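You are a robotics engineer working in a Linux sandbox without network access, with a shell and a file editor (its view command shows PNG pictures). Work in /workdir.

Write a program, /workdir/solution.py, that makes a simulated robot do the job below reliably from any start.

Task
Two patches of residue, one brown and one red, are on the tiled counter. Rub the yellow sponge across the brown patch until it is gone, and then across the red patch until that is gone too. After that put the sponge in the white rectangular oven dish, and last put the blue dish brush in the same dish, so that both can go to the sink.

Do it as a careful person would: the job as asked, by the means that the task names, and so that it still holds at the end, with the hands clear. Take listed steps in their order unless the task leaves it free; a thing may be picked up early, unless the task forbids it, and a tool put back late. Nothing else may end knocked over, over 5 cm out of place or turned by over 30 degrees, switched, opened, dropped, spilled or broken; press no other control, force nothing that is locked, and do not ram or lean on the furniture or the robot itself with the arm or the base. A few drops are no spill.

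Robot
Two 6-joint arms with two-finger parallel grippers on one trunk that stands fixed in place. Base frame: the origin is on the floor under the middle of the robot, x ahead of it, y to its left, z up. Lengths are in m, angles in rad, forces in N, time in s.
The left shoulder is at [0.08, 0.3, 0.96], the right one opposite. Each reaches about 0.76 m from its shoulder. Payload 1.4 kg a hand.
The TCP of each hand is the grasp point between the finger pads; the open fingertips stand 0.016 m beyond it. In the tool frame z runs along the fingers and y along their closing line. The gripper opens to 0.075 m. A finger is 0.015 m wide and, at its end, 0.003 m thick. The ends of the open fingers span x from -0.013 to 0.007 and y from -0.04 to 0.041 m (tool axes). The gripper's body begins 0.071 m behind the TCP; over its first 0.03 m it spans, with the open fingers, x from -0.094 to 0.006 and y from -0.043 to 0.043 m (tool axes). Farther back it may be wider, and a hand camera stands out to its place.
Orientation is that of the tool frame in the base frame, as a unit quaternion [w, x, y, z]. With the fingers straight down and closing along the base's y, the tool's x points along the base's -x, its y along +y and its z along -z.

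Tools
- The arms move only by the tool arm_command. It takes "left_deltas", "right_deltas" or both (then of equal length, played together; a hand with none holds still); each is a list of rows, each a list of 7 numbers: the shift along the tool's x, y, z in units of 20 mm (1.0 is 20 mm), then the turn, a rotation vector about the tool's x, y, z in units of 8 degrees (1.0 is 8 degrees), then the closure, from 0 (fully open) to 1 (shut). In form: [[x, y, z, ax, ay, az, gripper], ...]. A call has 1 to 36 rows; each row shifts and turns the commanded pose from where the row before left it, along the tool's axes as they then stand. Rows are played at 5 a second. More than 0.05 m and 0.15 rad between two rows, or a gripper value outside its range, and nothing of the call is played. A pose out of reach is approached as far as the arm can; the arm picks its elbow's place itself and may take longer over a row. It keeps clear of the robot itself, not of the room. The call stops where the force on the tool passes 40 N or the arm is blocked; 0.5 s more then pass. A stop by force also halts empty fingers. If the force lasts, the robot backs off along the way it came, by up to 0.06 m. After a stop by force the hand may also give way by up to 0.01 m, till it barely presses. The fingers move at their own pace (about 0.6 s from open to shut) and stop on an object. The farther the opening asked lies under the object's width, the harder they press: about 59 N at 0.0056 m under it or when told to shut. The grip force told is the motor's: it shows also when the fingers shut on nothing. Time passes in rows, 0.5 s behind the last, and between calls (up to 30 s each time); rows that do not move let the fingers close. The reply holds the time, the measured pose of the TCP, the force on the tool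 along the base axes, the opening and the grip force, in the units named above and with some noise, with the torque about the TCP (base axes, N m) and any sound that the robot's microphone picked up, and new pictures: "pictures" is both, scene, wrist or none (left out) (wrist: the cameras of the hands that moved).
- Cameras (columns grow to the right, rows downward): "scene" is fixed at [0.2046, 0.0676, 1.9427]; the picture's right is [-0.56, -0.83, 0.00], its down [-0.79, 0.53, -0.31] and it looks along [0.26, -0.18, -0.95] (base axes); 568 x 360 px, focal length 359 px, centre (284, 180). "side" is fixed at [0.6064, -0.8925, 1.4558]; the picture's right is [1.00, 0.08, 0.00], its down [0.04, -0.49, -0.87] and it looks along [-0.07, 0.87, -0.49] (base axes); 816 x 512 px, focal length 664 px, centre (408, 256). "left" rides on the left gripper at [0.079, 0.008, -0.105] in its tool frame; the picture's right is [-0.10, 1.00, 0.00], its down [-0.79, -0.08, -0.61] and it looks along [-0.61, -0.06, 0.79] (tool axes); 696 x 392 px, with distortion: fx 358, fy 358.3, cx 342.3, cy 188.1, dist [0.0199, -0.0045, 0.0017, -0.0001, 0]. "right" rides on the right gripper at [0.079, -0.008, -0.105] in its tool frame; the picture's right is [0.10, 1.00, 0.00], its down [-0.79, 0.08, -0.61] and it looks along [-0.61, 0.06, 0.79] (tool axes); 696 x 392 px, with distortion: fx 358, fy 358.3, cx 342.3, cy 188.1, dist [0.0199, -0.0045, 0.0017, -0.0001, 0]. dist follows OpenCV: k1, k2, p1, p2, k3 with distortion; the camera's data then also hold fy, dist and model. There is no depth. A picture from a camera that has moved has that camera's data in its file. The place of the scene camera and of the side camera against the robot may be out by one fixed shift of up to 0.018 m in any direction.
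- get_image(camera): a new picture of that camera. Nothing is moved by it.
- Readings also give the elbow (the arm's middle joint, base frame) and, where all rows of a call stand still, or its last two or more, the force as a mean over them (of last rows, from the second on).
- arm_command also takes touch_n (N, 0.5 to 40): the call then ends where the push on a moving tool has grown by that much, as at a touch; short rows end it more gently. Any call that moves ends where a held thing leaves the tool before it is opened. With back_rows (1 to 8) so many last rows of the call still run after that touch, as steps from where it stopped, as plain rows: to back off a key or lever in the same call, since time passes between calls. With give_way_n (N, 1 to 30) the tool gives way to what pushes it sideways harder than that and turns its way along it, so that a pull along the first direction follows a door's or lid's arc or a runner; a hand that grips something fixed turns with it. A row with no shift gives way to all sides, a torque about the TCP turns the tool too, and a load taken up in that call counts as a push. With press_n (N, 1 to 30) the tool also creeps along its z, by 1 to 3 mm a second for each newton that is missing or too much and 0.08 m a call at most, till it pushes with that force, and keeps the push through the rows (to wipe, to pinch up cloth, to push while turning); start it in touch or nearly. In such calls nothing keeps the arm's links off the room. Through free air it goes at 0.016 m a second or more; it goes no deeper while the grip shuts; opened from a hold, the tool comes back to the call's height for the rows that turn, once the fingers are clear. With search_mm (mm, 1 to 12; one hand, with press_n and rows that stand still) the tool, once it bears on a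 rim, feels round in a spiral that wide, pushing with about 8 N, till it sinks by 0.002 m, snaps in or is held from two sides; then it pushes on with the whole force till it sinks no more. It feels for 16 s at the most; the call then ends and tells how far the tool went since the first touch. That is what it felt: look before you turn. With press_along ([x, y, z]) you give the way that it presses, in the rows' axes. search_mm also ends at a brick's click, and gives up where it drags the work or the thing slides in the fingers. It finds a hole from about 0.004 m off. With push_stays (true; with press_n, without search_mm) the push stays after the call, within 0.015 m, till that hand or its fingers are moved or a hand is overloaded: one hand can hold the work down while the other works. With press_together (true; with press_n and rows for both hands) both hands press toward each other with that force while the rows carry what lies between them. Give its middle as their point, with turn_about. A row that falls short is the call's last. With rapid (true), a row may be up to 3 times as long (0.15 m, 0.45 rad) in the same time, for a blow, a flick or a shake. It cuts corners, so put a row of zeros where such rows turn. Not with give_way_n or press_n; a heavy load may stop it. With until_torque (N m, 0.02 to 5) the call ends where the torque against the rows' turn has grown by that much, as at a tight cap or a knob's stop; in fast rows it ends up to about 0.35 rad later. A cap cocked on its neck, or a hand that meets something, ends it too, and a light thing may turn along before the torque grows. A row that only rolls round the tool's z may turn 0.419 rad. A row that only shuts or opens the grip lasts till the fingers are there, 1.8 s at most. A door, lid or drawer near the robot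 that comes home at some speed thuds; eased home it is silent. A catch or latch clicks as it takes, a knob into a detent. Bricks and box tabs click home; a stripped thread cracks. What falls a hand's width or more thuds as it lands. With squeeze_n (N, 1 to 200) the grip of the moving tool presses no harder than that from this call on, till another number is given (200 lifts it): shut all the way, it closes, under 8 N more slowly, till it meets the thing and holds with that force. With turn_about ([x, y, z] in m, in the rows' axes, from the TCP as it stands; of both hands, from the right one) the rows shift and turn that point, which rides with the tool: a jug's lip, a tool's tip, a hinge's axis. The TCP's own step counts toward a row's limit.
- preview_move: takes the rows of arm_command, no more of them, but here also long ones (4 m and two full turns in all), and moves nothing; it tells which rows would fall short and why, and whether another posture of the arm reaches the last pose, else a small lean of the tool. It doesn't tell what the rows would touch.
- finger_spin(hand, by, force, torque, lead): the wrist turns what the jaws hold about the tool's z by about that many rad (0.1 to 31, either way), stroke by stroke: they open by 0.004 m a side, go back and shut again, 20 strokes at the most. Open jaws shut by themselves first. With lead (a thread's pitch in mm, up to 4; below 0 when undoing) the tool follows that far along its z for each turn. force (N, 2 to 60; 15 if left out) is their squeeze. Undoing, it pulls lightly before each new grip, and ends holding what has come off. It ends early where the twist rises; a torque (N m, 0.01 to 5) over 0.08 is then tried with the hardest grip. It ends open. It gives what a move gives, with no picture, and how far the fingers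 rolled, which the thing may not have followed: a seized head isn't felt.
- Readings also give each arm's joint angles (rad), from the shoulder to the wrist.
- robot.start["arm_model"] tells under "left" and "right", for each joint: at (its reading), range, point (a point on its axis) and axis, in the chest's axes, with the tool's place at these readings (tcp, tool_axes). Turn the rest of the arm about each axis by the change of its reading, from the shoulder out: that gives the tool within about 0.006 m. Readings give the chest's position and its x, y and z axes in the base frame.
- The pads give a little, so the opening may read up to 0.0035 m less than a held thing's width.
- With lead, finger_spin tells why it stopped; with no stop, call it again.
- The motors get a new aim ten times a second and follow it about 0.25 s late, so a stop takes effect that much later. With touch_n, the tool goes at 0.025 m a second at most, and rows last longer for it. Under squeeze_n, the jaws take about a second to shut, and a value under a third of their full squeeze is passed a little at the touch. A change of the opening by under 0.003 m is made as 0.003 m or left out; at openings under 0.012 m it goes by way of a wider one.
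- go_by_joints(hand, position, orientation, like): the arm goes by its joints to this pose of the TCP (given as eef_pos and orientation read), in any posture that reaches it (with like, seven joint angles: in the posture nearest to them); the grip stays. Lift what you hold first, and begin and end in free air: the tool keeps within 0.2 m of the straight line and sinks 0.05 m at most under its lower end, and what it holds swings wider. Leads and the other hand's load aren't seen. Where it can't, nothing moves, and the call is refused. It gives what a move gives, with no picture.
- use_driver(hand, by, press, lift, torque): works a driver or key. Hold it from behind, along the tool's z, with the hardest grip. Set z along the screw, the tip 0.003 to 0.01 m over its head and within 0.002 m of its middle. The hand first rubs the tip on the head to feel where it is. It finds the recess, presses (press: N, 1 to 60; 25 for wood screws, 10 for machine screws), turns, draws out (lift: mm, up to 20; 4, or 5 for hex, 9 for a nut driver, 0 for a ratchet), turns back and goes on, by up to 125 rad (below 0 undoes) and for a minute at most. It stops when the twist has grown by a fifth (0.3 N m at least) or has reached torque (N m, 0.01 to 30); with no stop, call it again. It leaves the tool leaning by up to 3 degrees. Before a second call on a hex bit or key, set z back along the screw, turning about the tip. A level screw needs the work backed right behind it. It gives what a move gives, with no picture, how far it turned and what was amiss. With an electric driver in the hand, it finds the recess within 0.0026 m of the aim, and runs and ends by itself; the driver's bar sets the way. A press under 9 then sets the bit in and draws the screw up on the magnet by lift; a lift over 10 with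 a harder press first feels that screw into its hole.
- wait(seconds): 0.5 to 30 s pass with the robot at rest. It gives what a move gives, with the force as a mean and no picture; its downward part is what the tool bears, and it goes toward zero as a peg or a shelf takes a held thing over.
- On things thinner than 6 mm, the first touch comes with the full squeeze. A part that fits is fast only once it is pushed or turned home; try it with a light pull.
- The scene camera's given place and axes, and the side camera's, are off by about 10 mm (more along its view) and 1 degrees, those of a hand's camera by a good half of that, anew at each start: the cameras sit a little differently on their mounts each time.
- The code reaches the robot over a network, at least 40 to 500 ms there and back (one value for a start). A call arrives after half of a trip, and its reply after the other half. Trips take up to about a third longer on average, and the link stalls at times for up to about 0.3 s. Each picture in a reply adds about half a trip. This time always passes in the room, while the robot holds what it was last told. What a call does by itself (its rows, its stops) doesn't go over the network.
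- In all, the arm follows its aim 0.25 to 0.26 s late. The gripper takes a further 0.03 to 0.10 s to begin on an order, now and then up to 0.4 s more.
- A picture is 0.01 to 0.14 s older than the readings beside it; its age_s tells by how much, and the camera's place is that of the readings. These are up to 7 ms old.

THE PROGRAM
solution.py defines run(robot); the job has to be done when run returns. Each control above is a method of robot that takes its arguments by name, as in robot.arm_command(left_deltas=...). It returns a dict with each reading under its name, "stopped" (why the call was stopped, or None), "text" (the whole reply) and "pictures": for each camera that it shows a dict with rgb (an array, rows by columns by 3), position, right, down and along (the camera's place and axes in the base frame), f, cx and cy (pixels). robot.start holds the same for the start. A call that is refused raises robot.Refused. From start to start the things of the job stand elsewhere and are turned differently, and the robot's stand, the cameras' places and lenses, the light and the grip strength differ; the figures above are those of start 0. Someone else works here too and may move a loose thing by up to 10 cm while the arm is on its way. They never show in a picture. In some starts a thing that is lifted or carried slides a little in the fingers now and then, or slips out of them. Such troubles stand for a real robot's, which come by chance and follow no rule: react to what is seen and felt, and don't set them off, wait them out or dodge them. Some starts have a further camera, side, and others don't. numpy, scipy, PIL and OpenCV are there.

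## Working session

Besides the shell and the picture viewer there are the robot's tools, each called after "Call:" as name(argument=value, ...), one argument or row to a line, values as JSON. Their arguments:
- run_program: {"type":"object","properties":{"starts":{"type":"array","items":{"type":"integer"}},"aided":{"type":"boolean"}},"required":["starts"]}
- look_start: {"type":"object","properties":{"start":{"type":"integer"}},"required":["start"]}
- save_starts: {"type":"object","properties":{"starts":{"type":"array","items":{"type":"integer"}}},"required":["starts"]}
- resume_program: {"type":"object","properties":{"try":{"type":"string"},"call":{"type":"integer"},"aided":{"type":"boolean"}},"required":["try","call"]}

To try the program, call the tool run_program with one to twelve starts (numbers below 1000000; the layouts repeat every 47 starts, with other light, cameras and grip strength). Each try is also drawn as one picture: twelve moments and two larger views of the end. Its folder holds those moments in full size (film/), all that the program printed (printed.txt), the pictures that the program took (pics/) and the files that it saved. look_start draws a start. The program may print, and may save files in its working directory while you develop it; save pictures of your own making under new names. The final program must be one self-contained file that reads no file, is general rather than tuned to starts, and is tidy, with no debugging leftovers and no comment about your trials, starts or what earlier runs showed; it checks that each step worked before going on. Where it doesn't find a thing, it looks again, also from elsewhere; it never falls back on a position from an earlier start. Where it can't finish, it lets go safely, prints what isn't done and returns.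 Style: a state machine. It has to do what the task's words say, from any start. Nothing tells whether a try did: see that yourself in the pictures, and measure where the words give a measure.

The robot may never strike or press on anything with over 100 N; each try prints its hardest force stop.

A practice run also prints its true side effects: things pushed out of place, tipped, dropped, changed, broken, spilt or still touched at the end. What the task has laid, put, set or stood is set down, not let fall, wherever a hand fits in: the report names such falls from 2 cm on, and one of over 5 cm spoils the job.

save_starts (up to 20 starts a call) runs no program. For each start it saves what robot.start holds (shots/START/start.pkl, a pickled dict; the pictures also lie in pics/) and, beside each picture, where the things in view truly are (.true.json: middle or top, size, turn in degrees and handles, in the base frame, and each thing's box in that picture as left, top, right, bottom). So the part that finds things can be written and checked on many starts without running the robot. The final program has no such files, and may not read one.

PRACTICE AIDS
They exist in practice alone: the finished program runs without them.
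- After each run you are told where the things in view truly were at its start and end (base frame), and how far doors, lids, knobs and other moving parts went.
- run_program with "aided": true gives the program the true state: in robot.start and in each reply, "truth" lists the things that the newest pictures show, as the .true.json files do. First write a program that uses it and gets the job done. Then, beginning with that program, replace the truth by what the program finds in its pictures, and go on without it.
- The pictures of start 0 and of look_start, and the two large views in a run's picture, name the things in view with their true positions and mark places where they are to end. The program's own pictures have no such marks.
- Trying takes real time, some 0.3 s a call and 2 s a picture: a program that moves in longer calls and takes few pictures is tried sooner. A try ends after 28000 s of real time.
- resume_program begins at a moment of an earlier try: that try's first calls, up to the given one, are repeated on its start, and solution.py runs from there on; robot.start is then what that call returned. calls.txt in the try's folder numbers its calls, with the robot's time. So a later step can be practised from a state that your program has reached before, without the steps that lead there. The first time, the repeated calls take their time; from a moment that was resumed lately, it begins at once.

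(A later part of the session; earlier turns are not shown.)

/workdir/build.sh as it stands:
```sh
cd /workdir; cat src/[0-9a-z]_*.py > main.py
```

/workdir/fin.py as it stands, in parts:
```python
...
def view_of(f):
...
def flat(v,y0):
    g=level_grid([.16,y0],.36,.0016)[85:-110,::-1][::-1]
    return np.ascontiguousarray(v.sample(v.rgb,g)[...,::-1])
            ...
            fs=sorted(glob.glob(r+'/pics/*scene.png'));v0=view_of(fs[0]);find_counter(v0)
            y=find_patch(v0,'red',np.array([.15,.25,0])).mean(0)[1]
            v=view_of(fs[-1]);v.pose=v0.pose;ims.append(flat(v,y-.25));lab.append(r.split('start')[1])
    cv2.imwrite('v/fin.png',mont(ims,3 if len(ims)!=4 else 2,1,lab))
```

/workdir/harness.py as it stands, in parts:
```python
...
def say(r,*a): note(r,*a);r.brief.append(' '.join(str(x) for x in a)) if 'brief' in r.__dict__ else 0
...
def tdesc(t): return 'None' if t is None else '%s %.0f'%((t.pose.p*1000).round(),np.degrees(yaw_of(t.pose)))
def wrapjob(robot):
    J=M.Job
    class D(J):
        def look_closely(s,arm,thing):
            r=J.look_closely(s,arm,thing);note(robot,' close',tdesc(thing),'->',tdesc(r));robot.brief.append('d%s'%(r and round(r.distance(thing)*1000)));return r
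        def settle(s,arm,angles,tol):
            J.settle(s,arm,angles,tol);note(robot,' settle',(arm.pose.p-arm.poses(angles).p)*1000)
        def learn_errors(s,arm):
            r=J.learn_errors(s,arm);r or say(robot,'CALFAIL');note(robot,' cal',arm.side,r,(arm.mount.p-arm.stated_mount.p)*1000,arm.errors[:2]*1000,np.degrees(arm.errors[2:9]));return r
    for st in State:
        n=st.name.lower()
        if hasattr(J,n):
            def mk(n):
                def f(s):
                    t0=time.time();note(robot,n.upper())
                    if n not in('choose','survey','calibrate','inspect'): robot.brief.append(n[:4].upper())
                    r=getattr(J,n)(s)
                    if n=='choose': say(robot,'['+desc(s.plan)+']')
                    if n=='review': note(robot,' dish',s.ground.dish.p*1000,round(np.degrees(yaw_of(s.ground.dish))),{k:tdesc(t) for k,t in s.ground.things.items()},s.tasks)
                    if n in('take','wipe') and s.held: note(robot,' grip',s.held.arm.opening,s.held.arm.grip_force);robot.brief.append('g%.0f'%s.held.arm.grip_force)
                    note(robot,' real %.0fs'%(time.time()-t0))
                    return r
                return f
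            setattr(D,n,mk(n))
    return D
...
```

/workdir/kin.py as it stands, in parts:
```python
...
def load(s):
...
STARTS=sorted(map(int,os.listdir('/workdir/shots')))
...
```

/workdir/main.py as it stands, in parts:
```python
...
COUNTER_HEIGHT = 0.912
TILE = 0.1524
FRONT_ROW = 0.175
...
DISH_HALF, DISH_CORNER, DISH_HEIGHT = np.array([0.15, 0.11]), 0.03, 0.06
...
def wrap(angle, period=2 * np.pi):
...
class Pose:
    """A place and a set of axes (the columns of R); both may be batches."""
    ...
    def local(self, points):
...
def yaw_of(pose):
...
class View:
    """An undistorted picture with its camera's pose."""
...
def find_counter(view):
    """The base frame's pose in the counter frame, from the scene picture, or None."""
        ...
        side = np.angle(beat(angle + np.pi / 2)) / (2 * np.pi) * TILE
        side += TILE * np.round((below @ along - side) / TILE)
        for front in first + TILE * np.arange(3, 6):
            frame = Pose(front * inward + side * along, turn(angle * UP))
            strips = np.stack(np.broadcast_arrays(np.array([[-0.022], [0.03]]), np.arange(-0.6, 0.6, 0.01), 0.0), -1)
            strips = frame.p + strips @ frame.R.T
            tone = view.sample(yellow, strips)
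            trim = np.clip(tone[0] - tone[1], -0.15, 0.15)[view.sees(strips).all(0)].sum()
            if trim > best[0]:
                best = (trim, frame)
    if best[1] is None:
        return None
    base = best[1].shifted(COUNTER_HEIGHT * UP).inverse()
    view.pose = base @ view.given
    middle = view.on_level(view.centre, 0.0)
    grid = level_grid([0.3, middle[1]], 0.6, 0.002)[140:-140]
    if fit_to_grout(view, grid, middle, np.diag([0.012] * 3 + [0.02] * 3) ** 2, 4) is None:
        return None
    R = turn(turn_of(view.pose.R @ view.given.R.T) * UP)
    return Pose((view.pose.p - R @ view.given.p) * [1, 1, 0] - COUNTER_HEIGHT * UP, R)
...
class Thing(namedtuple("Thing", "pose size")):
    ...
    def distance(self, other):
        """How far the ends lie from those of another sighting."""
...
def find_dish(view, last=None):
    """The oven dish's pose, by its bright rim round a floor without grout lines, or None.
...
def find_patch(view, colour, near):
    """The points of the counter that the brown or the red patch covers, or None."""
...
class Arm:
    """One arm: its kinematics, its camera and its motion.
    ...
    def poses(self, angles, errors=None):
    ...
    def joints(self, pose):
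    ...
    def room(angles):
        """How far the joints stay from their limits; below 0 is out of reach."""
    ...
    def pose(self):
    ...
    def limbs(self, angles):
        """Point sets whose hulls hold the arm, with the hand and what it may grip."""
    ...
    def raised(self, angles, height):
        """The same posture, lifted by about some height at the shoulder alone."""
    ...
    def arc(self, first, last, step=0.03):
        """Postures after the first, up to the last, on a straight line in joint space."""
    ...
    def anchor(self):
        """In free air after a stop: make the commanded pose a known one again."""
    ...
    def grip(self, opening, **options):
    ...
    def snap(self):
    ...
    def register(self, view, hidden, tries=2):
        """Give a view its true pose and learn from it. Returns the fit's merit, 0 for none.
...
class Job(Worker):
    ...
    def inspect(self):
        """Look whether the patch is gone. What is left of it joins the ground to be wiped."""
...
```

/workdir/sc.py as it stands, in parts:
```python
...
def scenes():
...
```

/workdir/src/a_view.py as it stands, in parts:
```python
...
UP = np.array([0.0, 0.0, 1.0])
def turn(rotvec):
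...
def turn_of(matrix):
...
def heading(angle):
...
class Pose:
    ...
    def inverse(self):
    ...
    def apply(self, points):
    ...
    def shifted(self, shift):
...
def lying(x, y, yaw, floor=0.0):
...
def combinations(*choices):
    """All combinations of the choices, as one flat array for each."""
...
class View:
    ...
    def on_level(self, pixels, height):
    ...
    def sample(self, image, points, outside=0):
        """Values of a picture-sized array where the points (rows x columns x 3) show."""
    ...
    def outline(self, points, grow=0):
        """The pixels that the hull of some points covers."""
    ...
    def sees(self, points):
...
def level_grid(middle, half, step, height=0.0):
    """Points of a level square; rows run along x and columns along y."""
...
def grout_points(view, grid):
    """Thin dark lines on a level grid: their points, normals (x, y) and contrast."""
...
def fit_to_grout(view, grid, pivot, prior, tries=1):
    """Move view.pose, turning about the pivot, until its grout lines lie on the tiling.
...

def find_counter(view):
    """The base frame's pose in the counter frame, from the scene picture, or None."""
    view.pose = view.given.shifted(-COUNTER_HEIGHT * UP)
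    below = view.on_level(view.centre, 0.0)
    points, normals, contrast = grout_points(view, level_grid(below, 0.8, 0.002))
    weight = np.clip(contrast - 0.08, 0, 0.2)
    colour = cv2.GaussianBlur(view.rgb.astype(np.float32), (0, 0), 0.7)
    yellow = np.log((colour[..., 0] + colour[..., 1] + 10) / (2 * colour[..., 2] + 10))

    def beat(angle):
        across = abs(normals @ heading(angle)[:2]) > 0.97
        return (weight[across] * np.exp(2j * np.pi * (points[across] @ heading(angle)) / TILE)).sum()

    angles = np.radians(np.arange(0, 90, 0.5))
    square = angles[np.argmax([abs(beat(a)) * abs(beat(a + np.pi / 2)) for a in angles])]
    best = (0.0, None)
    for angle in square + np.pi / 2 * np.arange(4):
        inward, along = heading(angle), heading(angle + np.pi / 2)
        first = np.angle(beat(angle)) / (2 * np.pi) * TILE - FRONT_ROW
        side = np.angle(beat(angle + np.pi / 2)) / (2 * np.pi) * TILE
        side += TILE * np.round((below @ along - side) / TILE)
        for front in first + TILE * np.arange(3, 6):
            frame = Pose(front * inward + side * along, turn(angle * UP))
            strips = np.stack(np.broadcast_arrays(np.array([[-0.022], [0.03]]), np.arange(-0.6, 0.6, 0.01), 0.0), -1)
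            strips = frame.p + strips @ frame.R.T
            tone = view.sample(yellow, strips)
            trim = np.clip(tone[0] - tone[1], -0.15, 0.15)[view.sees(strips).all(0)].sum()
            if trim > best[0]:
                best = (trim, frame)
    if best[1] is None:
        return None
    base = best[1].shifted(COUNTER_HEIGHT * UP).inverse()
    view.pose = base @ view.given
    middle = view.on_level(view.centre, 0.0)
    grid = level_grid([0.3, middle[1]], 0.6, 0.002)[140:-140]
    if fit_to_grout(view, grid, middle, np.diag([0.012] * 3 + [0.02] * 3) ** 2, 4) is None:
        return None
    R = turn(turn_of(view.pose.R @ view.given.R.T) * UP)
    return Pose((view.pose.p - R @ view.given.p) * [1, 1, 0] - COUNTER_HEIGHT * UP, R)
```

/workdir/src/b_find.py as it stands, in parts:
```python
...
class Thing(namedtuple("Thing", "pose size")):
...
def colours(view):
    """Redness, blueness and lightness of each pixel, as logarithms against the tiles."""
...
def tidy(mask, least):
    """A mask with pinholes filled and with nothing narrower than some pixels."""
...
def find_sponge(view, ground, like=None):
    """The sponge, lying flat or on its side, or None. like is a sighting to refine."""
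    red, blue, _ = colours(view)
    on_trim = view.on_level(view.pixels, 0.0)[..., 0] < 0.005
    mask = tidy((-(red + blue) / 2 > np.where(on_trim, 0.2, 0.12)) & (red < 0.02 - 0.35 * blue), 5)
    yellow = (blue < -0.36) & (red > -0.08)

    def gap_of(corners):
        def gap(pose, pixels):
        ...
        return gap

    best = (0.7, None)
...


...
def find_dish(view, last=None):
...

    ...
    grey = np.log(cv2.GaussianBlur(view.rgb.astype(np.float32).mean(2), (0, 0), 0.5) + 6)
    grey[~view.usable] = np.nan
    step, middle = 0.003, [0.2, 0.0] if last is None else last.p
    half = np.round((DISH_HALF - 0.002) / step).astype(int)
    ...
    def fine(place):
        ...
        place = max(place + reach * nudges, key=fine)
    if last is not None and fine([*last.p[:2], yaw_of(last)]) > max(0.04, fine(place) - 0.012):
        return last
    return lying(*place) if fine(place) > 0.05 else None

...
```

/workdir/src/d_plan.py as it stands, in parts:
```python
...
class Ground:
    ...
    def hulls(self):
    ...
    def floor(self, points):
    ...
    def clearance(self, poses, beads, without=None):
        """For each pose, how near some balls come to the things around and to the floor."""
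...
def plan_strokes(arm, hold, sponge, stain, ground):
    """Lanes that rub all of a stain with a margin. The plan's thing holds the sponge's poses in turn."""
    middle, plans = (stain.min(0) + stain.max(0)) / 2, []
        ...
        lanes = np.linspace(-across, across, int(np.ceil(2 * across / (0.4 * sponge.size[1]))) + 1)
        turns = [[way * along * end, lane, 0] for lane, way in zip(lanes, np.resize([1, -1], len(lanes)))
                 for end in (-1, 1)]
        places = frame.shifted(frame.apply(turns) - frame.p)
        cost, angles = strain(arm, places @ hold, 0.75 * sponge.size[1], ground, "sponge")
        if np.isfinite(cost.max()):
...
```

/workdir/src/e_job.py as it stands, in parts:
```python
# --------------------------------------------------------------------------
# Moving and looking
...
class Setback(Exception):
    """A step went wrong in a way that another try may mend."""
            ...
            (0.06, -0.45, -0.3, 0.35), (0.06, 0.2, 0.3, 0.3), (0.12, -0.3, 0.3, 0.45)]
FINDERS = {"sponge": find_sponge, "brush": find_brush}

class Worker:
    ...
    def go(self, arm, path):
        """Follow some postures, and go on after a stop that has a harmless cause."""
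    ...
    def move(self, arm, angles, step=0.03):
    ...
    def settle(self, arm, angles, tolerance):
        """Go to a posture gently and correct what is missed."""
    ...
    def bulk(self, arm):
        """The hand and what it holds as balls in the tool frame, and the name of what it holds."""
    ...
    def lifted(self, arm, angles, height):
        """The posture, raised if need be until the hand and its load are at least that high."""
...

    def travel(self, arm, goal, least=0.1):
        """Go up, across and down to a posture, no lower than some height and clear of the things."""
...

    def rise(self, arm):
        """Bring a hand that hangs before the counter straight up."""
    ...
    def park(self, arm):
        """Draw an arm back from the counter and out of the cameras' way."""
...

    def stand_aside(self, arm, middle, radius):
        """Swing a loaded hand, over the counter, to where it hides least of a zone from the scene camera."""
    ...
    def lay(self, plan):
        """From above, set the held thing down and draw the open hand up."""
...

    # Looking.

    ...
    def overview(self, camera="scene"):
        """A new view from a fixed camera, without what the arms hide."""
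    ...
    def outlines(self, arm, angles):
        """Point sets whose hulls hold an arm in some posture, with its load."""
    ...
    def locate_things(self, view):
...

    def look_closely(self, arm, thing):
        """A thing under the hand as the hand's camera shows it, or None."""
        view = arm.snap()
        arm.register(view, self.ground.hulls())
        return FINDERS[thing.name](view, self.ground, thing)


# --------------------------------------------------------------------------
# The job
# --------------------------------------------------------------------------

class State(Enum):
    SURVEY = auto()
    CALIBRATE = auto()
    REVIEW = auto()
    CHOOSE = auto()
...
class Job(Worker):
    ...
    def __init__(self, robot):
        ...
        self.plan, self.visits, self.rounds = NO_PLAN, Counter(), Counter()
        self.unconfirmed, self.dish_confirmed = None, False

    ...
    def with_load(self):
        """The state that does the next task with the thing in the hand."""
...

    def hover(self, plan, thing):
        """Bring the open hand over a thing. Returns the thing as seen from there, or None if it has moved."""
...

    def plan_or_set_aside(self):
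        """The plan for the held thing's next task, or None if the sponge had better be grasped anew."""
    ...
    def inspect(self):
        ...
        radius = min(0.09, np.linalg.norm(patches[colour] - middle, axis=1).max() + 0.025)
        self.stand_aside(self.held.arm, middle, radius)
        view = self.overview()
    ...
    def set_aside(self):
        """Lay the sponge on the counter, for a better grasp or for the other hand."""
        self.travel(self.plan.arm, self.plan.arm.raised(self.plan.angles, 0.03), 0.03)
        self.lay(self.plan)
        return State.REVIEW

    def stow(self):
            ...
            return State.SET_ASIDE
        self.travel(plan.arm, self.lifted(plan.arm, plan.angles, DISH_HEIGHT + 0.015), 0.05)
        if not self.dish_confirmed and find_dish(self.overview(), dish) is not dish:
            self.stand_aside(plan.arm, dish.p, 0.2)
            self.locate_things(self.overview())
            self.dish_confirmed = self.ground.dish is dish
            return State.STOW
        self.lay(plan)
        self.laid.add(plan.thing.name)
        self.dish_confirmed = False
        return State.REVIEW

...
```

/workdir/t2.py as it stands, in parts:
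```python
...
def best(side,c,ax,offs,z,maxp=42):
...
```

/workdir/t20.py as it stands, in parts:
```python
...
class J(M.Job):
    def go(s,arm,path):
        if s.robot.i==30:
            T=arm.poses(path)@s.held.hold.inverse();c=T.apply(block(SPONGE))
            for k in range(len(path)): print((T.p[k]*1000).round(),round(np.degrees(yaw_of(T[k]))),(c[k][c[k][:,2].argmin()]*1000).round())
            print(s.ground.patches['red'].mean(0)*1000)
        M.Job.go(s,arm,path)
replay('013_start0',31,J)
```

View /workdir/v/fin.png

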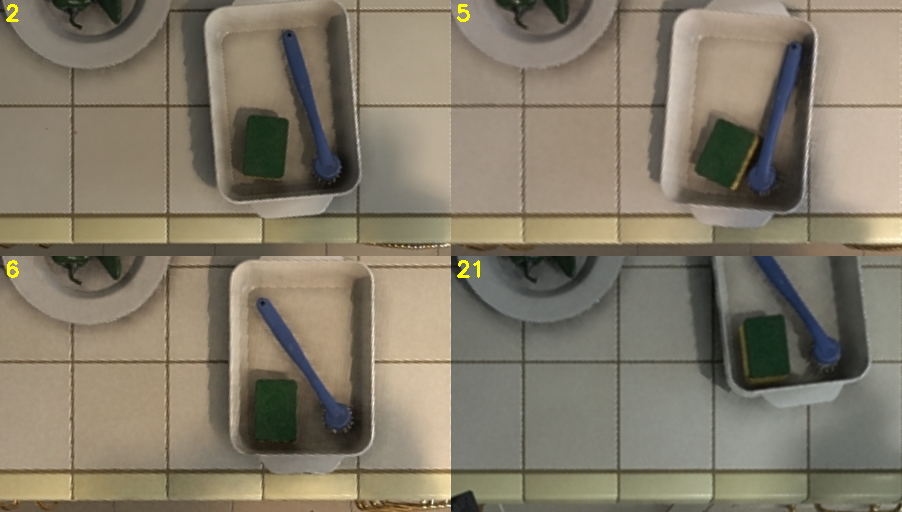

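```bash
cd /workdir && python3 - <<'E'
s=open('fin.py').read()
s=s.replace("            y=find_patch(v0,'red',np.array([.15,.25,0])).mean(0)[1]\n","")
s=s.replace("ims.append(flat(v,y-.25))","d=find_dish(v);ims.append(flat(v,(d.p[1] if d else -.05)+.14))").replace("[85:-110,::-1]","[95:-70,::-1]").replace(".36,.0016",".36,.0017")
open('fin.py','w').write(s)
E
python3 fin.py 016; cat > tb.py <<'E'
import sys,pickle,glob
from main import *
np.set_printoptions(precision=0,suppress=True,linewidth=220)
r=glob.glob('runs/%s*'%sys.argv[1])[0];nm={'b':'dish brush','s':'sponge'}[sys.argv[2]];L=pickle.load(open(r+'/log.pkl','rb'));h=sys.argv[3];st=L[0][2]
for i,(n,k,x) in enumerate(L):
    if 'left_eef_pos' in x: st=x
    if int(sys.argv[4])<=i<=int(sys.argv[5]):
        w,a,b,d=st[h+'_orientation'];P=Pose(st[h+'_eef_pos'],Rotation.from_quat([a,b,d,w]).as_matrix())
        t=[t for t in x.get('truth',[]) if t['name']==nm];t=t[0] if t else None
        print(i,n[:5],st['time_s'],P.p*1000,st[h+'_opening'],st[h+'_finger_force'],t and (np.array(t['centre'])*1000,P.local(t['centre'])*1000,t.get('yaw'),t.get('tilt'),t.get('foot_top_z',t.get('top_z'))))
E
python3 tb.py 016_start50 b right 63 73 | sed 's/array//g';python3 tb.py 016_start61 b right 54 63| sed 's/array//g'
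```

```text
63 get_i 147.5 [ 434. -279.  999.] 0.0479 0.1 (([ 483., -328.,  932.]), ([-18.,   5.,  94.]), 132.0, 0, [0.912, 0.951])
64 arm_c 149.6 [ 453. -297.  980.] 0.0479 0.1 (([ 483., -328.,  932.]), ([-7.,  2., 64.]), 132.0, 0, [0.912, 0.951])
65 arm_c 151.4 [ 453. -297.  940.] 0.0479 0.0 (([ 483., -328.,  932.]), ([-32.,   1.,  30.]), 132.0, 0, [0.912, 0.951])
66 arm_c 153.0 [ 453. -297.  939.] 0.0157 56.8 (([ 482., -329.,  932.]), ([-32.,   0.,  29.]), 132.0, 3, [0.91, 0.953])
67 arm_c 154.4 [ 452. -297.  958.] 0.0154 57.2 (([ 479., -327.,  933.]), ([-19.,   1.,  44.]), 133.0, 4, [0.911, 0.956])
68 arm_c 159.1 [ 566. -105. 1013.] 0.0154 57.1 (([603., -85., 996.]), ([-23.,   2.,  39.]), -152.0, 6, [0.965, 1.028])
69 get_i 159.1 [ 566. -105. 1013.] 0.0154 57.1 (([603., -85., 996.]), ([-23.,   2.,  39.]), -152.0, 6, [0.965, 1.028])
70 arm_c 161.9 [ 568. -103.  959.] 0.0154 57.0 (([603., -84., 938.]), ([-23.,   1.,  38.]), -152.0, 3, [0.917, 0.959])
71 arm_c 163.3 [ 575. -100.  959.] 0.0154 57.1 (([610., -81., 938.]), ([-24.,   2.,  39.]), -152.0, 3, [0.917, 0.959])
72 arm_c 164.9 [ 573. -101.  942.] 0.0403 0.1 (([610., -82., 938.]), ([-34.,  -1.,  24.]), -152.0, 0, [0.918, 0.957])
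73 arm_c 166.7 [ 572. -102.  996.] 0.0403 0.0 (([610., -82., 938.]), ([-2.,  4., 73.]), -152.0, 0, [0.918, 0.957])
54 arm_c 124.4 [ 121. -696.  970.] 0.0482 0.1 (([ 113., -696.,  932.]), ([ 3., -7., 39.]), 41.0, 0, [0.912, 0.951])
55 arm_c 125.9 [ 120. -694.  932.] 0.0482 0.1 (([ 113., -696.,  932.]), ([-7., -3.,  1.]), 41.0, 0, [0.912, 0.951])
56 arm_c 127.4 [ 120. -695.  932.] 0.0208 51.5 (([ 113., -695.,  932.]), ([-6., -4.,  1.]), 41.0, 0, [0.912, 0.952])
57 arm_c 128.6 [ 120. -696.  952.] 0.0208 51.1 (([ 113., -696.,  952.]), ([-6., -4.,  2.]), 41.0, 3, [0.927, 0.977])
58 arm_c 134.9 [ 387. -573. 1027.] 0.0208 50.8 (([ 374., -581., 1031.]), ([  8., -12.,  -6.]), 166.0, 13, [0.984, 1.078])
59 get_i 134.9 [ 387. -573. 1027.] 0.0208 50.8 (([ 374., -581., 1031.]), ([  8., -12.,  -6.]), 166.0, 13, [0.984, 1.078])
60 arm_c 137.8 [ 391. -577.  957.] 0.0208 51.2 (([ 379., -585.,  959.]), ([  8., -11.,  -4.]), 166.0, 3, [0.932, 0.986])
61 arm_c 139.1 [ 391. -577.  936.] 0.0208 51.1 (([ 379., -585.,  938.]), ([  9., -12.,  -4.]), 166.0, 1, [0.917, 0.959])
62 arm_c 140.5 [ 392. -577.  936.] 0.0396 0.0 (([ 379., -585.,  938.]), ([  9., -12.,  -4.]), 166.0, 0, [0.918, 0.957])
63 arm_c 142.4 [ 389. -576. 1005.] 0.0396 0.0 (([ 379., -585.,  938.]), ([28., -8., 62.]), 166.0, 0, [0.918, 0.957])
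```

View /workdir/v/fin.png

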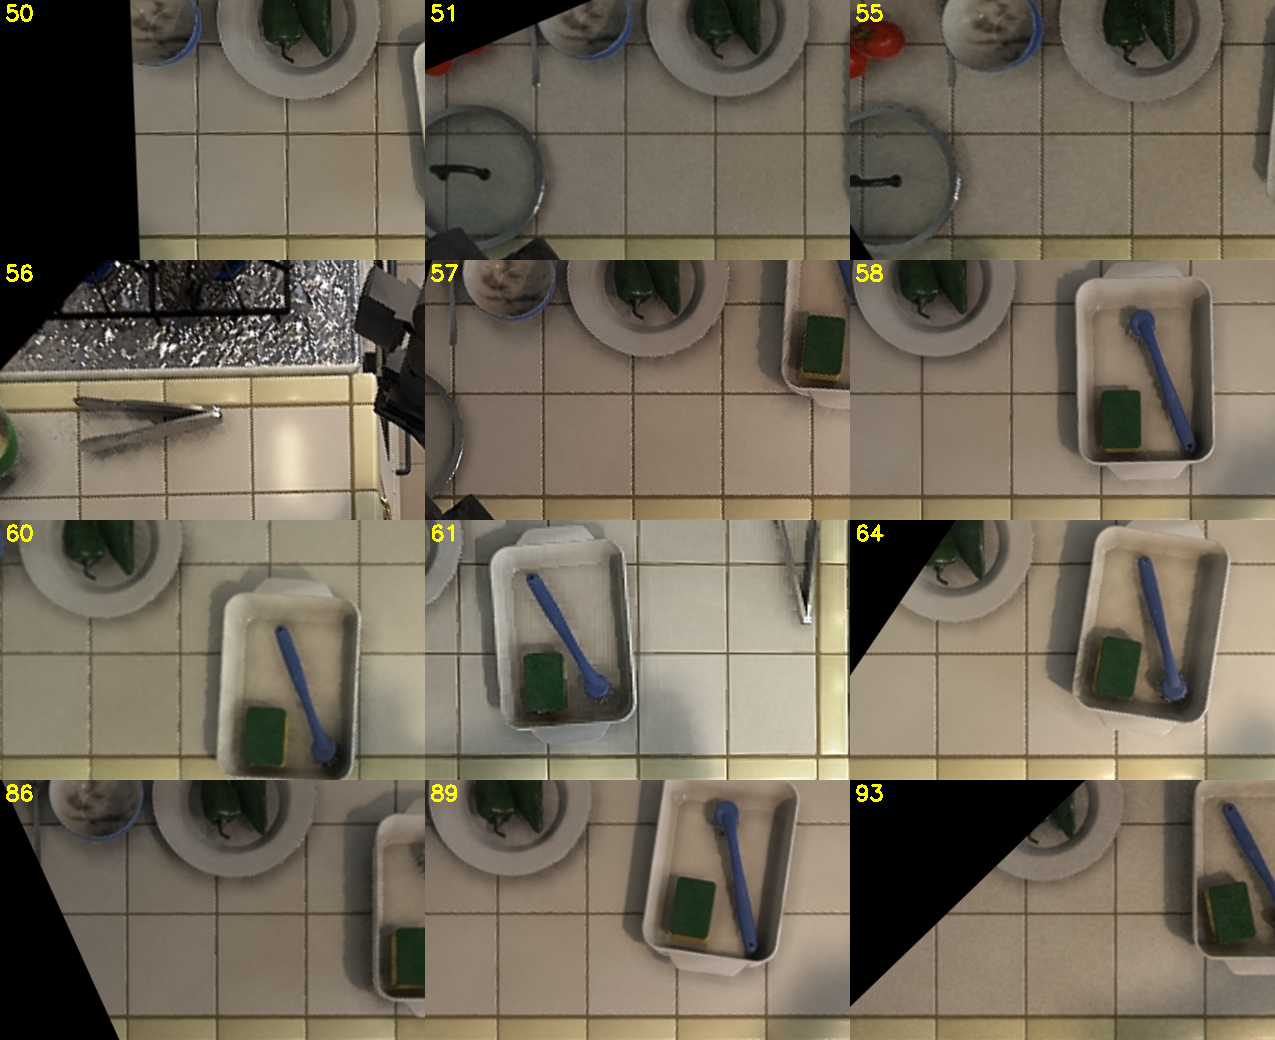

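```bash
cd /workdir && cat > t22.py <<'E'
from fin import *
import pickle
np.set_printoptions(precision=3,suppress=True)
for s in (56,61):
    r='runs/016_start%d'%s;fs=sorted(glob.glob(r+'/pics/*scene.png'));print(fs[:3])
    L=pickle.load(open(r+'/log.pkl','rb'))
    for v in (view_of(fs[0]),view_of(fs[1]),View(L[0][2]['pictures']['scene']),View(L[1][2]['pictures']['scene'])):
        b=find_counter(v);print(b and (b.p,np.degrees(yaw_of(b))),v.given.p,v.rgb.mean())
E
python3 t22.py
```

```text
['runs/016_start56/pics/000_scene.png', 'runs/016_start56/pics/001_scene.png', 'runs/016_start56/pics/030_scene.png']
None [0.265 0.184 1.911] 101.98953279864371
(array([-0.431,  0.075, -0.912]), np.float64(0.763073803975869)) [0.265 0.184 1.911] 101.98628716744913
None [0.265 0.184 1.911] 101.98953279864371
(array([-0.431,  0.075, -0.912]), np.float64(0.763073803975869)) [0.265 0.184 1.911] 101.98628716744913
['runs/016_start61/pics/000_scene.png', 'runs/016_start61/pics/001_scene.png', 'runs/016_start61/pics/015_scene.png']
(array([-0.465,  0.113, -0.912]), np.float64(44.59819565045393)) [ 0.13  -0.529  2.16 ] 116.81746055033908
(array([-0.465,  0.112, -0.912]), np.float64(44.595048636250816)) [ 0.13  -0.529  2.16 ] 116.81750945487741
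(array([-0.465,  0.113, -0.912]), np.float64(44.59819565045393)) [ 0.13  -0.529  2.16 ] 116.81746055033908
(array([-0.465,  0.112, -0.912]), np.float64(44.595048636250816)) [ 0.13  -0.529  2.16 ] 116.81750945487741
```

```bash
cd /workdir && cat > t22.py <<'E'
from fin import *
import pickle,inspect,main
from kin import load,STARTS
np.set_printoptions(precision=1,suppress=True,linewidth=200)
src=inspect.getsource(find_counter).replace("            if trim > best[0]:","            C.append((trim,np.degrees(wrap(angle)),front))\n            if trim > best[0]:").replace("    if best[1] is None:\n        return None","    return")
main.C=[];exec(src,main.__dict__)
pics=[(s,load(s)[0]['pictures']['scene']) for s in STARTS[::3]]
for r in sorted(glob.glob('runs/016_*')):
    L=pickle.load(open(r+'/log.pkl','rb'));pics+=[(r[-2:],L[0][2]['pictures']['scene'])]
for s,p in pics:
    main.C.clear();main.find_counter(View(p));c=sorted(main.C,reverse=True)[:3]
    print(s,' '.join('%.1f(%.0f,%.2f)'%x for x in c),end=' | ')
E
python3 t22.py
```

```text
0 9.4(-0,0.35) 2.4(-90,0.36) 1.1(90,0.21) | 3 10.7(2,0.42) 2.8(92,0.54) 1.9(92,0.38) | 6 10.0(-46,0.46) 1.5(45,0.48) 0.7(134,0.26) | 9 8.1(0,0.43) 1.6(-89,0.36) 1.2(90,0.21) | 12 5.6(-1,0.43) 0.0(179,0.59) 0.0(179,0.44) | 15 9.6(0,0.42) 0.7(-89,0.25) 0.7(90,0.46) | 18 9.5(-0,0.37) 2.2(90,0.55) 1.9(90,0.25) | 21 9.9(-0,0.42) 1.7(90,0.27) 1.0(-0,0.27) | 24 11.1(0,0.42) 2.3(90,0.30) 2.2(0,0.27) | 27 8.6(-1,0.41) 2.1(89,0.54) 1.6(89,0.39) | 30 12.9(1,0.47) 6.7(91,0.57) 0.7(-89,0.30) | 33 10.5(0,0.43) 1.8(90,0.21) 1.8(-90,0.66) | 36 10.3(-0,0.40) 3.3(-0,0.25) 2.4(180,0.47) | 39 8.1(-0,0.38) 1.8(-90,0.34) 1.0(90,0.23) | 42 11.9(-0,0.41) 1.2(90,0.56) 1.1(90,0.25) | 45 9.1(0,0.51) 0.6(0,0.35) 0.0(-180,0.36) | 48 9.9(-1,0.42) 4.2(179,0.45) 3.7(89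,0.36) | 100 12.7(-44,0.47) 6.3(47,0.59) 2.0(47,0.44) | 2002 8.7(0,0.44) 2.1(90,0.30) 1.8(-90,0.26) | 5005 8.7(-0,0.40) 2.6(90,0.23) 1.0(-90,0.33) | 50 10.2(0,0.43) 1.5(-180,0.44) 0.5(0,0.27) | 51 11.5(0,0.35) 2.4(90,0.51) 1.0(-90,0.21) | 55 13.7(0,0.48) 2.7(0,0.32) 2.2(90,0.59) | 56 3.5(-92,0.33) 1.7(88,0.23) 1.3(-2,0.40) | 57 8.9(-1,0.39) 0.7(89,0.27) 0.5(-1,0.54) | 58 8.9(0,0.35) 2.4(90,0.43) 1.2(90,0.27) | 60 5.3(0,0.43) 0.2(90,0.52) 0.2(90,0.21) | 61 10.6(-45,0.43) 8.3(45,0.48) 1.0(-135,0.39) | 64 9.6(-2,0.47) 4.6(-92,0.27) 3.2(88,0.29) | 86 5.6(-2,0.45) 1.9(-92,0.33) 0.9(88,0.24) | 89 10.2(0,0.38) 2.2(90,0.27) 1.6(90,0.42) | 93 10.6(-46,0.49) 0.0(44,0.54) 0.0(134,0.54) | 
```

View /workdir/runs/016_start56/pics/000_scene.png

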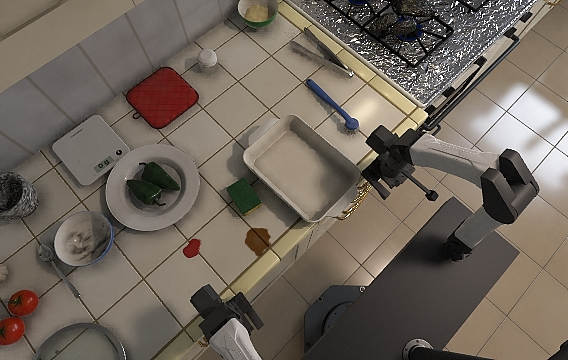

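```bash
cd /workdir && python3 - <<'E'
p='src/a_view.py';s=open(p).read()
a=s.index('def find_counter')
s=s[:a]+'''def find_counter(view):
    """The base frame's pose in the counter frame, from a fixed camera's view, or None.

    The tiling gives the counter's turn and, but for whole tiles, its place. Of these
    candidates, the right one has the yellow trim before its first row.
    """
    view.pose = view.given.shifted(-COUNTER_HEIGHT * UP)
    below = view.on_level(view.centre, 0.0)
    points, normals, contrast = grout_points(view, level_grid(below, 0.8, 0.002))
    weight = np.clip(contrast - 0.08, 0, 0.2)
    colour = cv2.GaussianBlur(view.rgb.astype(np.float32), (0, 0), 0.7)
    yellow = np.log((colour[..., 0] + colour[..., 1] + 10) / (2 * colour[..., 2] + 10))
    strips = np.stack(np.broadcast_arrays(np.array([[-0.02], [0.025]]), np.arange(-0.6, 0.6, 0.01), 0.0), -1)

    def beat(angle):
        across = abs(normals @ heading(angle)[:2]) > 0.97
        return (weight[across] * np.exp(2j * np.pi * (points[across] @ heading(angle)) / TILE)).sum()

    def try_out(angle, row):
        inward, along = heading(angle), heading(angle + np.pi / 2)
        front = np.angle(beat(angle)) / (2 * np.pi) * TILE - FRONT_ROW + row * TILE
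        side = np.angle(beat(angle + np.pi / 2)) / (2 * np.pi) * TILE
        side += TILE * np.round((below @ along - side) / TILE)
        view.pose = Pose(front * inward + side * along + COUNTER_HEIGHT * UP, turn(angle * UP)).inverse() @ view.given
        middle = view.on_level(view.centre, 0.0)
        grid = level_grid([0.3, middle[1]], 0.6, 0.002)[140:-140]
        fit = fit_to_grout(view, grid, middle, np.diag([0.012] * 3 + [0.02] * 3) ** 2, 4)
        tone, light = view.sample(yellow, strips), view.sample(colour[..., 1], strips)
        shown = view.sees(strips).all(0) & (light.min(0) > 0.5 * np.median(view.sample(colour[..., 1], grid[20:200])))
        return 0.0 if fit is None else fit[2] * np.clip(tone[0] - tone[1], -0.15, 0.15)[shown].sum(), view.pose

    angles = np.radians(np.arange(-45, 45, 0.5))
    square = angles[np.argmax([abs(beat(a)) * abs(beat(a + np.pi / 2)) for a in angles])]
    facing = [angle for angle in square + np.pi / 2 * np.arange(-1, 2) if abs(angle) < 1.1]
    merit, view.pose = max((try_out(angle, row) for angle in facing for row in range(3, 6)), key=lambda found: found[0])
    if merit < 400:
        return None
    R = turn(turn_of(view.pose.R @ view.given.R.T) * UP)
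    return Pose((view.pose.p - R @ view.given.p) * [1, 1, 0] - COUNTER_HEIGHT * UP, R)


'''
open(p,'w').write(s)
p='src/b_find.py';s=open(p).read()
s=s.replace('''    grey[~view.usable] = np.nan
''','''    red, blue, _ = colours(view)
    coloured = tidy((blue - red > 0.38) | (red < -0.2), 3)
    grey[~view.usable | (cv2.dilate(coloured.astype(np.uint8), np.ones((9, 9))) > 0)] = np.nan
''')
open(p,'w').write(s)
E
sh build.sh; cat > t22.py <<'E'
from fin import *
import pickle,inspect,main,time
from kin import load,STARTS
from sc import scenes
S=scenes()
src=inspect.getsource(find_counter).replace("max((try_out(angle, row) for angle in facing for row in range(3, 6)), key=lambda found: found[0])","keep([try_out(angle, row) for angle in facing for row in range(3, 6)])")
def keep(c):
    c=sorted(c,key=lambda f:-f[0]);main.C=[x[0] for x in c];return c[0]
main.keep=keep;exec(src,main.__dict__)
pics=[(s,load(s)[0]['pictures']['scene']) for s in STARTS]
for r in sorted(glob.glob('runs/016_*')):
    L=pickle.load(open(r+'/log.pkl','rb'));pics+=[('r'+r[-2:],L[0][2]['pictures']['scene'])]
t0=time.time()
for s,p in pics[int(sys.argv[1])::2]:
    b=main.find_counter(View(p));e=np.linalg.norm(b.p-S[s][1].p) if s in S and b else 0
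    print('%s:%.0f/%.0f%s'%(s,main.C[0],main.C[1],' BAD%.3f'%e if e>.004 else ''),end=' ')
print(time.time()-t0)
E
export OMP_NUM_THREADS=1; python3 t22.py 0 > o1.txt & python3 t22.py 1 > o2.txt; wait; cat o1.txt o2.txt
```

```text
0:3750/-155 2:5189/-127 4:6483/-142 6:5424/302 8:4909/-534 10:4371/-608 12:3335/-405 14:5900/153 16:4304/-695 18:4319/-145 20:5138/-94 22:4143/-46 24:5325/122 26:3236/-28 28:5950/-151 30:5792/85 32:2927/-249 34:4273/286 36:5333/563 38:3694/135 40:7155/15 42:4898/-261 44:6040/463 46:5356/1756 48:5489/348 61:5609/2165 108:5999/484 2002:5062/-151 4004:2457/-333 6006:5144/-33 r50:5279/20 r55:6563/414 r57:4202/100 r60:3462/172 r64:4397/358 r89:4009/-354 11.733423233032227
1:4086/-171 3:5494/145 5:4362/273 7:4010/0 9:3686/-200 11:3737/-140 13:3262/134 15:5493/-43 17:6833/287 19:5747/569 21:4701/108 23:3263/-314 25:5691/-709 27:3645/-530 29:2899/146 31:4369/111 33:5019/-157 35:4363/117 37:3617/310 39:3499/-135 41:4106/191 43:4749/-148 45:3964/0 47:4378/2 53:5939/266 100:6908/1394 1001:6583/459 3003:4013/-27 5005:3983/0 7007:6752/-178 r51:7990/-956 r56:2643/-147 r58:3791/-1097 r61:5609/2165 r86:3465/-35 r93:5067/207 11.652174949645996
```

```bash
cd /workdir && python3 - <<'E'
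p='src/a_view.py';s=open(p).read()
s=s.replace('merit < 400','merit < 1000')
open(p,'w').write(s)
p='src/d_plan.py';s=open(p).read()
s=s.replace('''    """Lanes that rub all of a stain with a margin. The plan's thing holds the sponge's poses in turn."""''','''    """Lanes that rub all of a stain with a margin, beginning farthest from the counter's edge.

    The plan's thing holds the sponge's poses in turn.
    """''')
s=s.replace('''        turns = [[way * along * end, lane, 0] for lane, way in zip(lanes, np.resize([1, -1], len(lanes)))
                 for end in (-1, 1)]
        places = frame.shifted(frame.apply(turns) - frame.p)
''','''        turns = [[(-1) ** index * end, -lane, 0] for index, lane in enumerate(lanes) for end in (along, -along)]
        places = frame.shifted(frame.apply(turns * np.copysign(1, frame.R[0])) - frame.p)
''')
open(p,'w').write(s)

p='src/e_job.py';s=open(p).read()
a=s.index('    def stand_aside(');b=s.index('    # Looking.')
s=s[:a]+'''    def stand_aside(self, middle, radius):
        """Carry the load along the front row of tiles to where the arm hides least of a zone."""
        arm, hold = self.held.arm, self.held.hold
        view, zone = self.overview(), level_grid(middle, radius, radius / 5)
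        now = arm.pose @ hold.inverse()
        x, y, twist = combinations([0.08, 0.13], middle[1] + np.arange(-0.3, 0.31, 0.05), [-0.5, 0.0, 0.5])
        postures = arm.joints(lying(x, y, yaw_of(now) + twist, 0.05) @ hold)

        def drawback(angles):
            hidden = np.any([view.outline(points, 4) for points in self.outlines(arm, angles)], 0)
            return 20 * view.sample(hidden.astype(np.float32), zone).mean() + 0.5 * abs(angles - arm.angles).sum()

        goal = min(postures[arm.room(postures) > 0.1], key=drawback, default=arm.angles)
        self.travel(arm, self.cleared(arm, goal), 0.04)

    def lower(self, plan):
        """Lower the load onto its place. False if it meets something well above that."""
        arm = plan.arm
        above = arm.raised(plan.angles, 0.025)
        self.settle(arm, above, 0.004)
        if arm.pose.p[2] > arm.poses(above).p[2] + 0.012:
            return False
        self.move(arm, arm.raised(plan.angles, -0.003), 0.008)
        return True

    def release(self, plan):
        """Open the hand and draw it up."""
        self.held, self.ground.things[plan.thing.name] = None, plan.thing
        plan.arm.grip(plan.opening)
        self.move(plan.arm, self.lifted(plan.arm, plan.arm.angles, 0.08), 0.015)

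    def put_down(self, plan):
        self.travel(plan.arm, plan.arm.raised(plan.angles, 0.03), 0.03)
        self.lower(plan)
        self.release(plan)

    def withdraw(self):
        """Put a held thing back where it was taken, and park the arms."""
        if self.held is not None:
            self.put_down(self.held)
        for arm in self.arms:
            self.park(arm)

'''+s[b:]
a=s.index('    def travel(');b=s.index('    def rise(')
s=s[:a]+'''    def is_clear(self, arm, postures, least):
        """True if hand and load keep off the things in some postures, and about that high over the floor."""
        gap, over = self.ground.clearance(arm.poses(postures), *self.bulk(arm))
        return gap.min() > CARRY_GAP and over.min() > least - 0.012

    def cleared(self, arm, angles):
        """The posture, raised if need be until the hand and its load are clear of the things."""
        postures = [arm.raised(angles, height) for height in np.arange(0, 0.15, 0.01)]
        return next((posture for posture in postures if self.is_clear(arm, posture[None], 0.0)), postures[-1])

    def travel(self, arm, goal, least=0.1):
        """Go up, across and down to a posture, no lower than some height and clear of the things."""
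        for height in np.arange(least, 0.2, 0.01):
            first, last = self.lifted(arm, arm.angles, height), self.lifted(arm, goal, height)
            across = arm.arc(first, last)
            if self.is_clear(arm, across, least):
                break
        self.go(arm, np.vstack([arm.arc(arm.angles, first), first, across, last, arm.arc(last, goal, 0.02)]))
        arm.anchor()

'''+s[b:]
s=s.replace('''FINDERS = {''','''CARRY_GAP = 0.024
FINDERS = {''')
a=s.index('    def look_closely(');b=s.index('# ------',a)
s=s[:a]+'''    def look_closely(self, arm, thing):
        """A thing under the hand as the hand's camera shows it, or None.

        That camera looks along the thing at a slant, so small shifts along it are left out.
        """
        view = arm.snap()
        arm.register(view, self.ground.hulls())
        seen = FINDERS[thing.name](view, self.ground, thing)
        if seen is None:
            return None
        along = thing.pose.local(seen.pose.p)[0]
        return seen._replace(pose=seen.pose.shifted(-along * (abs(along) < 0.022) * thing.pose.R[:, 0]))


'''+s[b:]
a=s.index('    def hover(');b=s.index('    def plan_or_set_aside(')
s=s[:a]+'''    def confirm(self, arm, thing):
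        """The thing under the hand, looked at again. It must lie where it lay, unless that was just reviewed."""
        seen, reviewed = self.look_closely(arm, thing), self.ground.things[thing.name]
        if seen is None or seen.distance(thing) > 0.015:
            earlier, self.doubted = self.doubted, reviewed
            if earlier is None or reviewed.distance(earlier) > 0.006:
                raise Setback(f"the {thing.name} isn't where it was")
        return seen or thing

    def reach_for(self, thing, hold):
        """Bring the open hand to just over its hold on a thing. Returns the thing as it is seen on the way."""
        arm = self.plan.arm
        for other in self.arms:
            if other is not arm:
                self.park(other)
        arm.grip(self.plan.opening)
        self.travel(arm, arm.raised(arm.joints(thing.pose @ hold @ Pose(-0.04 * UP, np.eye(3))), 0.025))
        thing = self.confirm(arm, thing)
        self.settle(arm, arm.raised(arm.joints(thing.pose @ hold), 0.04), 0.003)
        return thing

    def draw(self):
        """Press the fingertips on the sponge and slide it."""
        arm, path = self.plan.arm, self.plan.thing.pose
        self.reach_for(self.plan.thing._replace(pose=path[0]), self.plan.hold)
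        postures = arm.joints(path @ self.plan.hold.shifted(-0.013 * UP))
        self.move(arm, postures[0], 0.008)
        self.go(arm, postures)
        self.move(arm, arm.raised(arm.angles, 0.05), 0.015)
        return State.REVIEW

    def take(self):
        """Grip the sponge or the brush and lift it a little."""
        plan, arm = self.plan, self.plan.arm
        thing = self.reach_for(plan.thing, plan.hold)
        self.confirm(arm, thing)
        angles = arm.joints(thing.pose @ plan.hold)
        self.settle(arm, angles, 0.004)
        miss = thing.pose.local(arm.pose.p) - plan.hold.p
        if miss[2] > 0.012:
            raise Setback(f"the fingers don't get down beside the {thing.name}")
        arm.grip(0.0 if thing.size is None else 0.75 * thing.size[1])
        self.held = plan._replace(angles=angles, hold=plan.hold.shifted(miss * [1, 0, 1]), thing=thing)
        self.move(arm, arm.raised(angles, 0.025), 0.01)
        return self.with_load()

'''+s[b:]
s=s.replace('self.unconfirmed, self.dish_confirmed','self.doubted, self.dish_confirmed')
s=s.replace('self.stand_aside(self.held.arm, middle, radius)','self.stand_aside(middle, radius)')
s=s.replace('''        self.travel(self.plan.arm, self.plan.arm.raised(self.plan.angles, 0.03), 0.03)
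        self.lay(self.plan)
''','''        self.put_down(self.plan)
''')
a=s.index('        self.travel(plan.arm, self.lifted(plan.arm, plan.angles, DISH_HEIGHT');b=s.index('        self.laid.add(')
s=s[:a]+'''        self.travel(plan.arm, self.lifted(plan.arm, plan.angles, DISH_HEIGHT + 0.015), 0.05)
        if self.dish_confirmed:
            self.lower(plan)
        elif find_dish(self.overview(), dish) is not dish or not self.lower(plan):
            self.stand_aside(dish.p, 0.17)
            self.locate_things(self.overview())
            self.dish_confirmed = self.ground.dish is dish
            return State.STOW
        self.release(plan)
'''+s[b:]
open(p,'w').write(s)
E
sh build.sh; cat > t23.py <<'E'
from fin import *
import pickle
for r in sorted(glob.glob('runs/01[56]_*')):
    L=pickle.load(open(r+'/log.pkl','rb'));v0=View(L[0][2]['pictures']['scene']);b=find_counter(v0);o=[]
    pics=[(i,x) for i,(n,k,x) in enumerate(L) if k.get('camera')=='scene']
    class Rb: start=L[0][2]
    arms=[Arm(Rb,h,b) for h in('left','right')];ref=None
    for i,x in pics[1:]:
        st=[y for n,k,y in L[:i] if 'left_eef_pos' in y][-1];v=View(x['pictures']['scene']);v.pose=v0.pose
        for a in arms:
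            a.take(st)
            for l in a.limbs(a.angles): v.usable&=~v.outline(l,2)
        if ref is None: ref=find_dish(v);continue
        hid=1-v.sees(level_grid(ref.p,.13,.01,.06)).mean()
        if hid>.15 or i==pics[-1][0]:
            d=find_dish(v,ref);e='=' if d is ref else 'None' if d is None else '%.0f'%(1000*np.linalg.norm(d.p-ref.p))
            if i==pics[-1][0]: d=find_dish(v);e+=' glob '+('None' if d is None else '%.0f'%(1000*np.linalg.norm(d.p-ref.p)))
            o.append('%d(%.1f)%s'%(i,hid,e))
    print(r[9:],*o)
E
python3 t23.py
```

```text
start2 59(0.3)= 74(0.4)= 81(0.0)= glob 1
start21 77(0.4)= 92(0.4)2 93(0.4)2 97(0.3)2 103(0.0)= glob 1
start5 56(0.2)= 72(0.6)= 73(0.6)= 82(0.0)= glob 1
start6 27(0.3)= 34(0.2)= 41(0.3)= 43(0.3)= 59(0.6)= 66(0.0)= glob 1
start50 54(0.3)= 69(0.5)= 75(0.0)= glob 0
start51 63(0.4)= 79(0.6)= 85(0.0)= glob 0
start55 63(0.2)= 78(0.3)= 86(0.0)= glob 1
start56 56(0.4)= 77(0.6)= 83(0.0)= glob 1
start57 68(0.4)= 89(0.4)= 96(0.0)= glob 1
start58 53(0.4)= 68(0.5)= 75(0.0)= glob 1
start60 63(0.2)= 83(0.7)= 89(0.0)= glob 0
start61 28(0.2)= 35(0.4)= 42(0.5)= 44(0.3)= 59(0.7)= 65(0.0)= glob 0
start64 63(0.2)= 78(0.3)= 85(0.0)= glob 1
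start86 57(0.3)= 72(0.3)= 80(0.0)= glob 1
start89 62(0.4)= 83(0.4)= 90(0.0)= glob 1
start93 33(0.2)= 40(0.2)= 42(0.3)= 58(0.5)2 64(0.0)1 glob 1
```

```bash
cd /workdir && python3 - <<'E'
p='src/b_find.py';s=open(p).read()
s=s.replace('''    if last is not None and fine([*last.p[:2], yaw_of(last)]) > max(0.04, fine(place) - 0.012):
        return last
''','''    if last is not None:
        old = np.array([*last.p[:2], yaw_of(last)])
        close = np.linalg.norm(place[:2] - old[:2]) < 0.004 and abs(wrap(place[2] - old[2], np.pi)) < 0.03
        if fine(place) > 0.04 and (close or fine(old) > fine(place) - 0.012):
            return last
''')
open(p,'w').write(s)
p='harness.py';s=open(p).read()
s=s.replace("robot.brief.append('d%s'%(r and round(r.distance(thing)*1000)))","robot.brief.append('d%s'%(r and round(r.distance(thing)*1000)))")
s=s.replace('''    for st in State:''','''        def go(s,arm,path):
            d=DROP[0] if DROP else None
            if d and s.held and len(path)>8 and sys._getframe(1).f_code.co_name=='travel' and s.tasks[0]==d[0]:
                DROP.pop(0);k=int(len(path)*d[1]);J.go(s,arm,path[:k]);c=arm.closure;o=arm.opening
                arm.grip(min(.075,o+.03));robot.wait(seconds=.5);arm.grip((1-c)*.075);say(robot,'<drop %s %.2f z%.0f>'%(d[0],d[1],arm.pose.p[2]*1000));path=path[k:]
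            J.go(s,arm,path)
    for st in State:''')
s=s.replace("def wrapjob","DROP=[]\ndef wrapjob")
open(p,'w').write(s)
E
sh build.sh; python3 -c "import harness" && python3 t19.py 42 10
```

```text
42   G[NONE] DRAW[l 4.5 l7 r0 o1] G[l 3.9 l36 r0 o-6] brown 0.2 red inf ASIDE 8.6 G[l 8.4 l18 r0 o-3] red 5.9 sponge 2.4[-73.  40.  19.] B[r 1.9 l24 r-8 o-40] 0.3[-20. -10.   6.] 10s
10   G[l 3.6 l30 r0 o-5] brown 0.2 red 0.1 sponge 5.1 ASIDE 0.5 G[r 0.5 l39 r0 o-6] sponge 0.0[-73.  40.   6.] B[r 1.5 l36 r0 o50] 0.1[  0. -20.   6.] 6s
```

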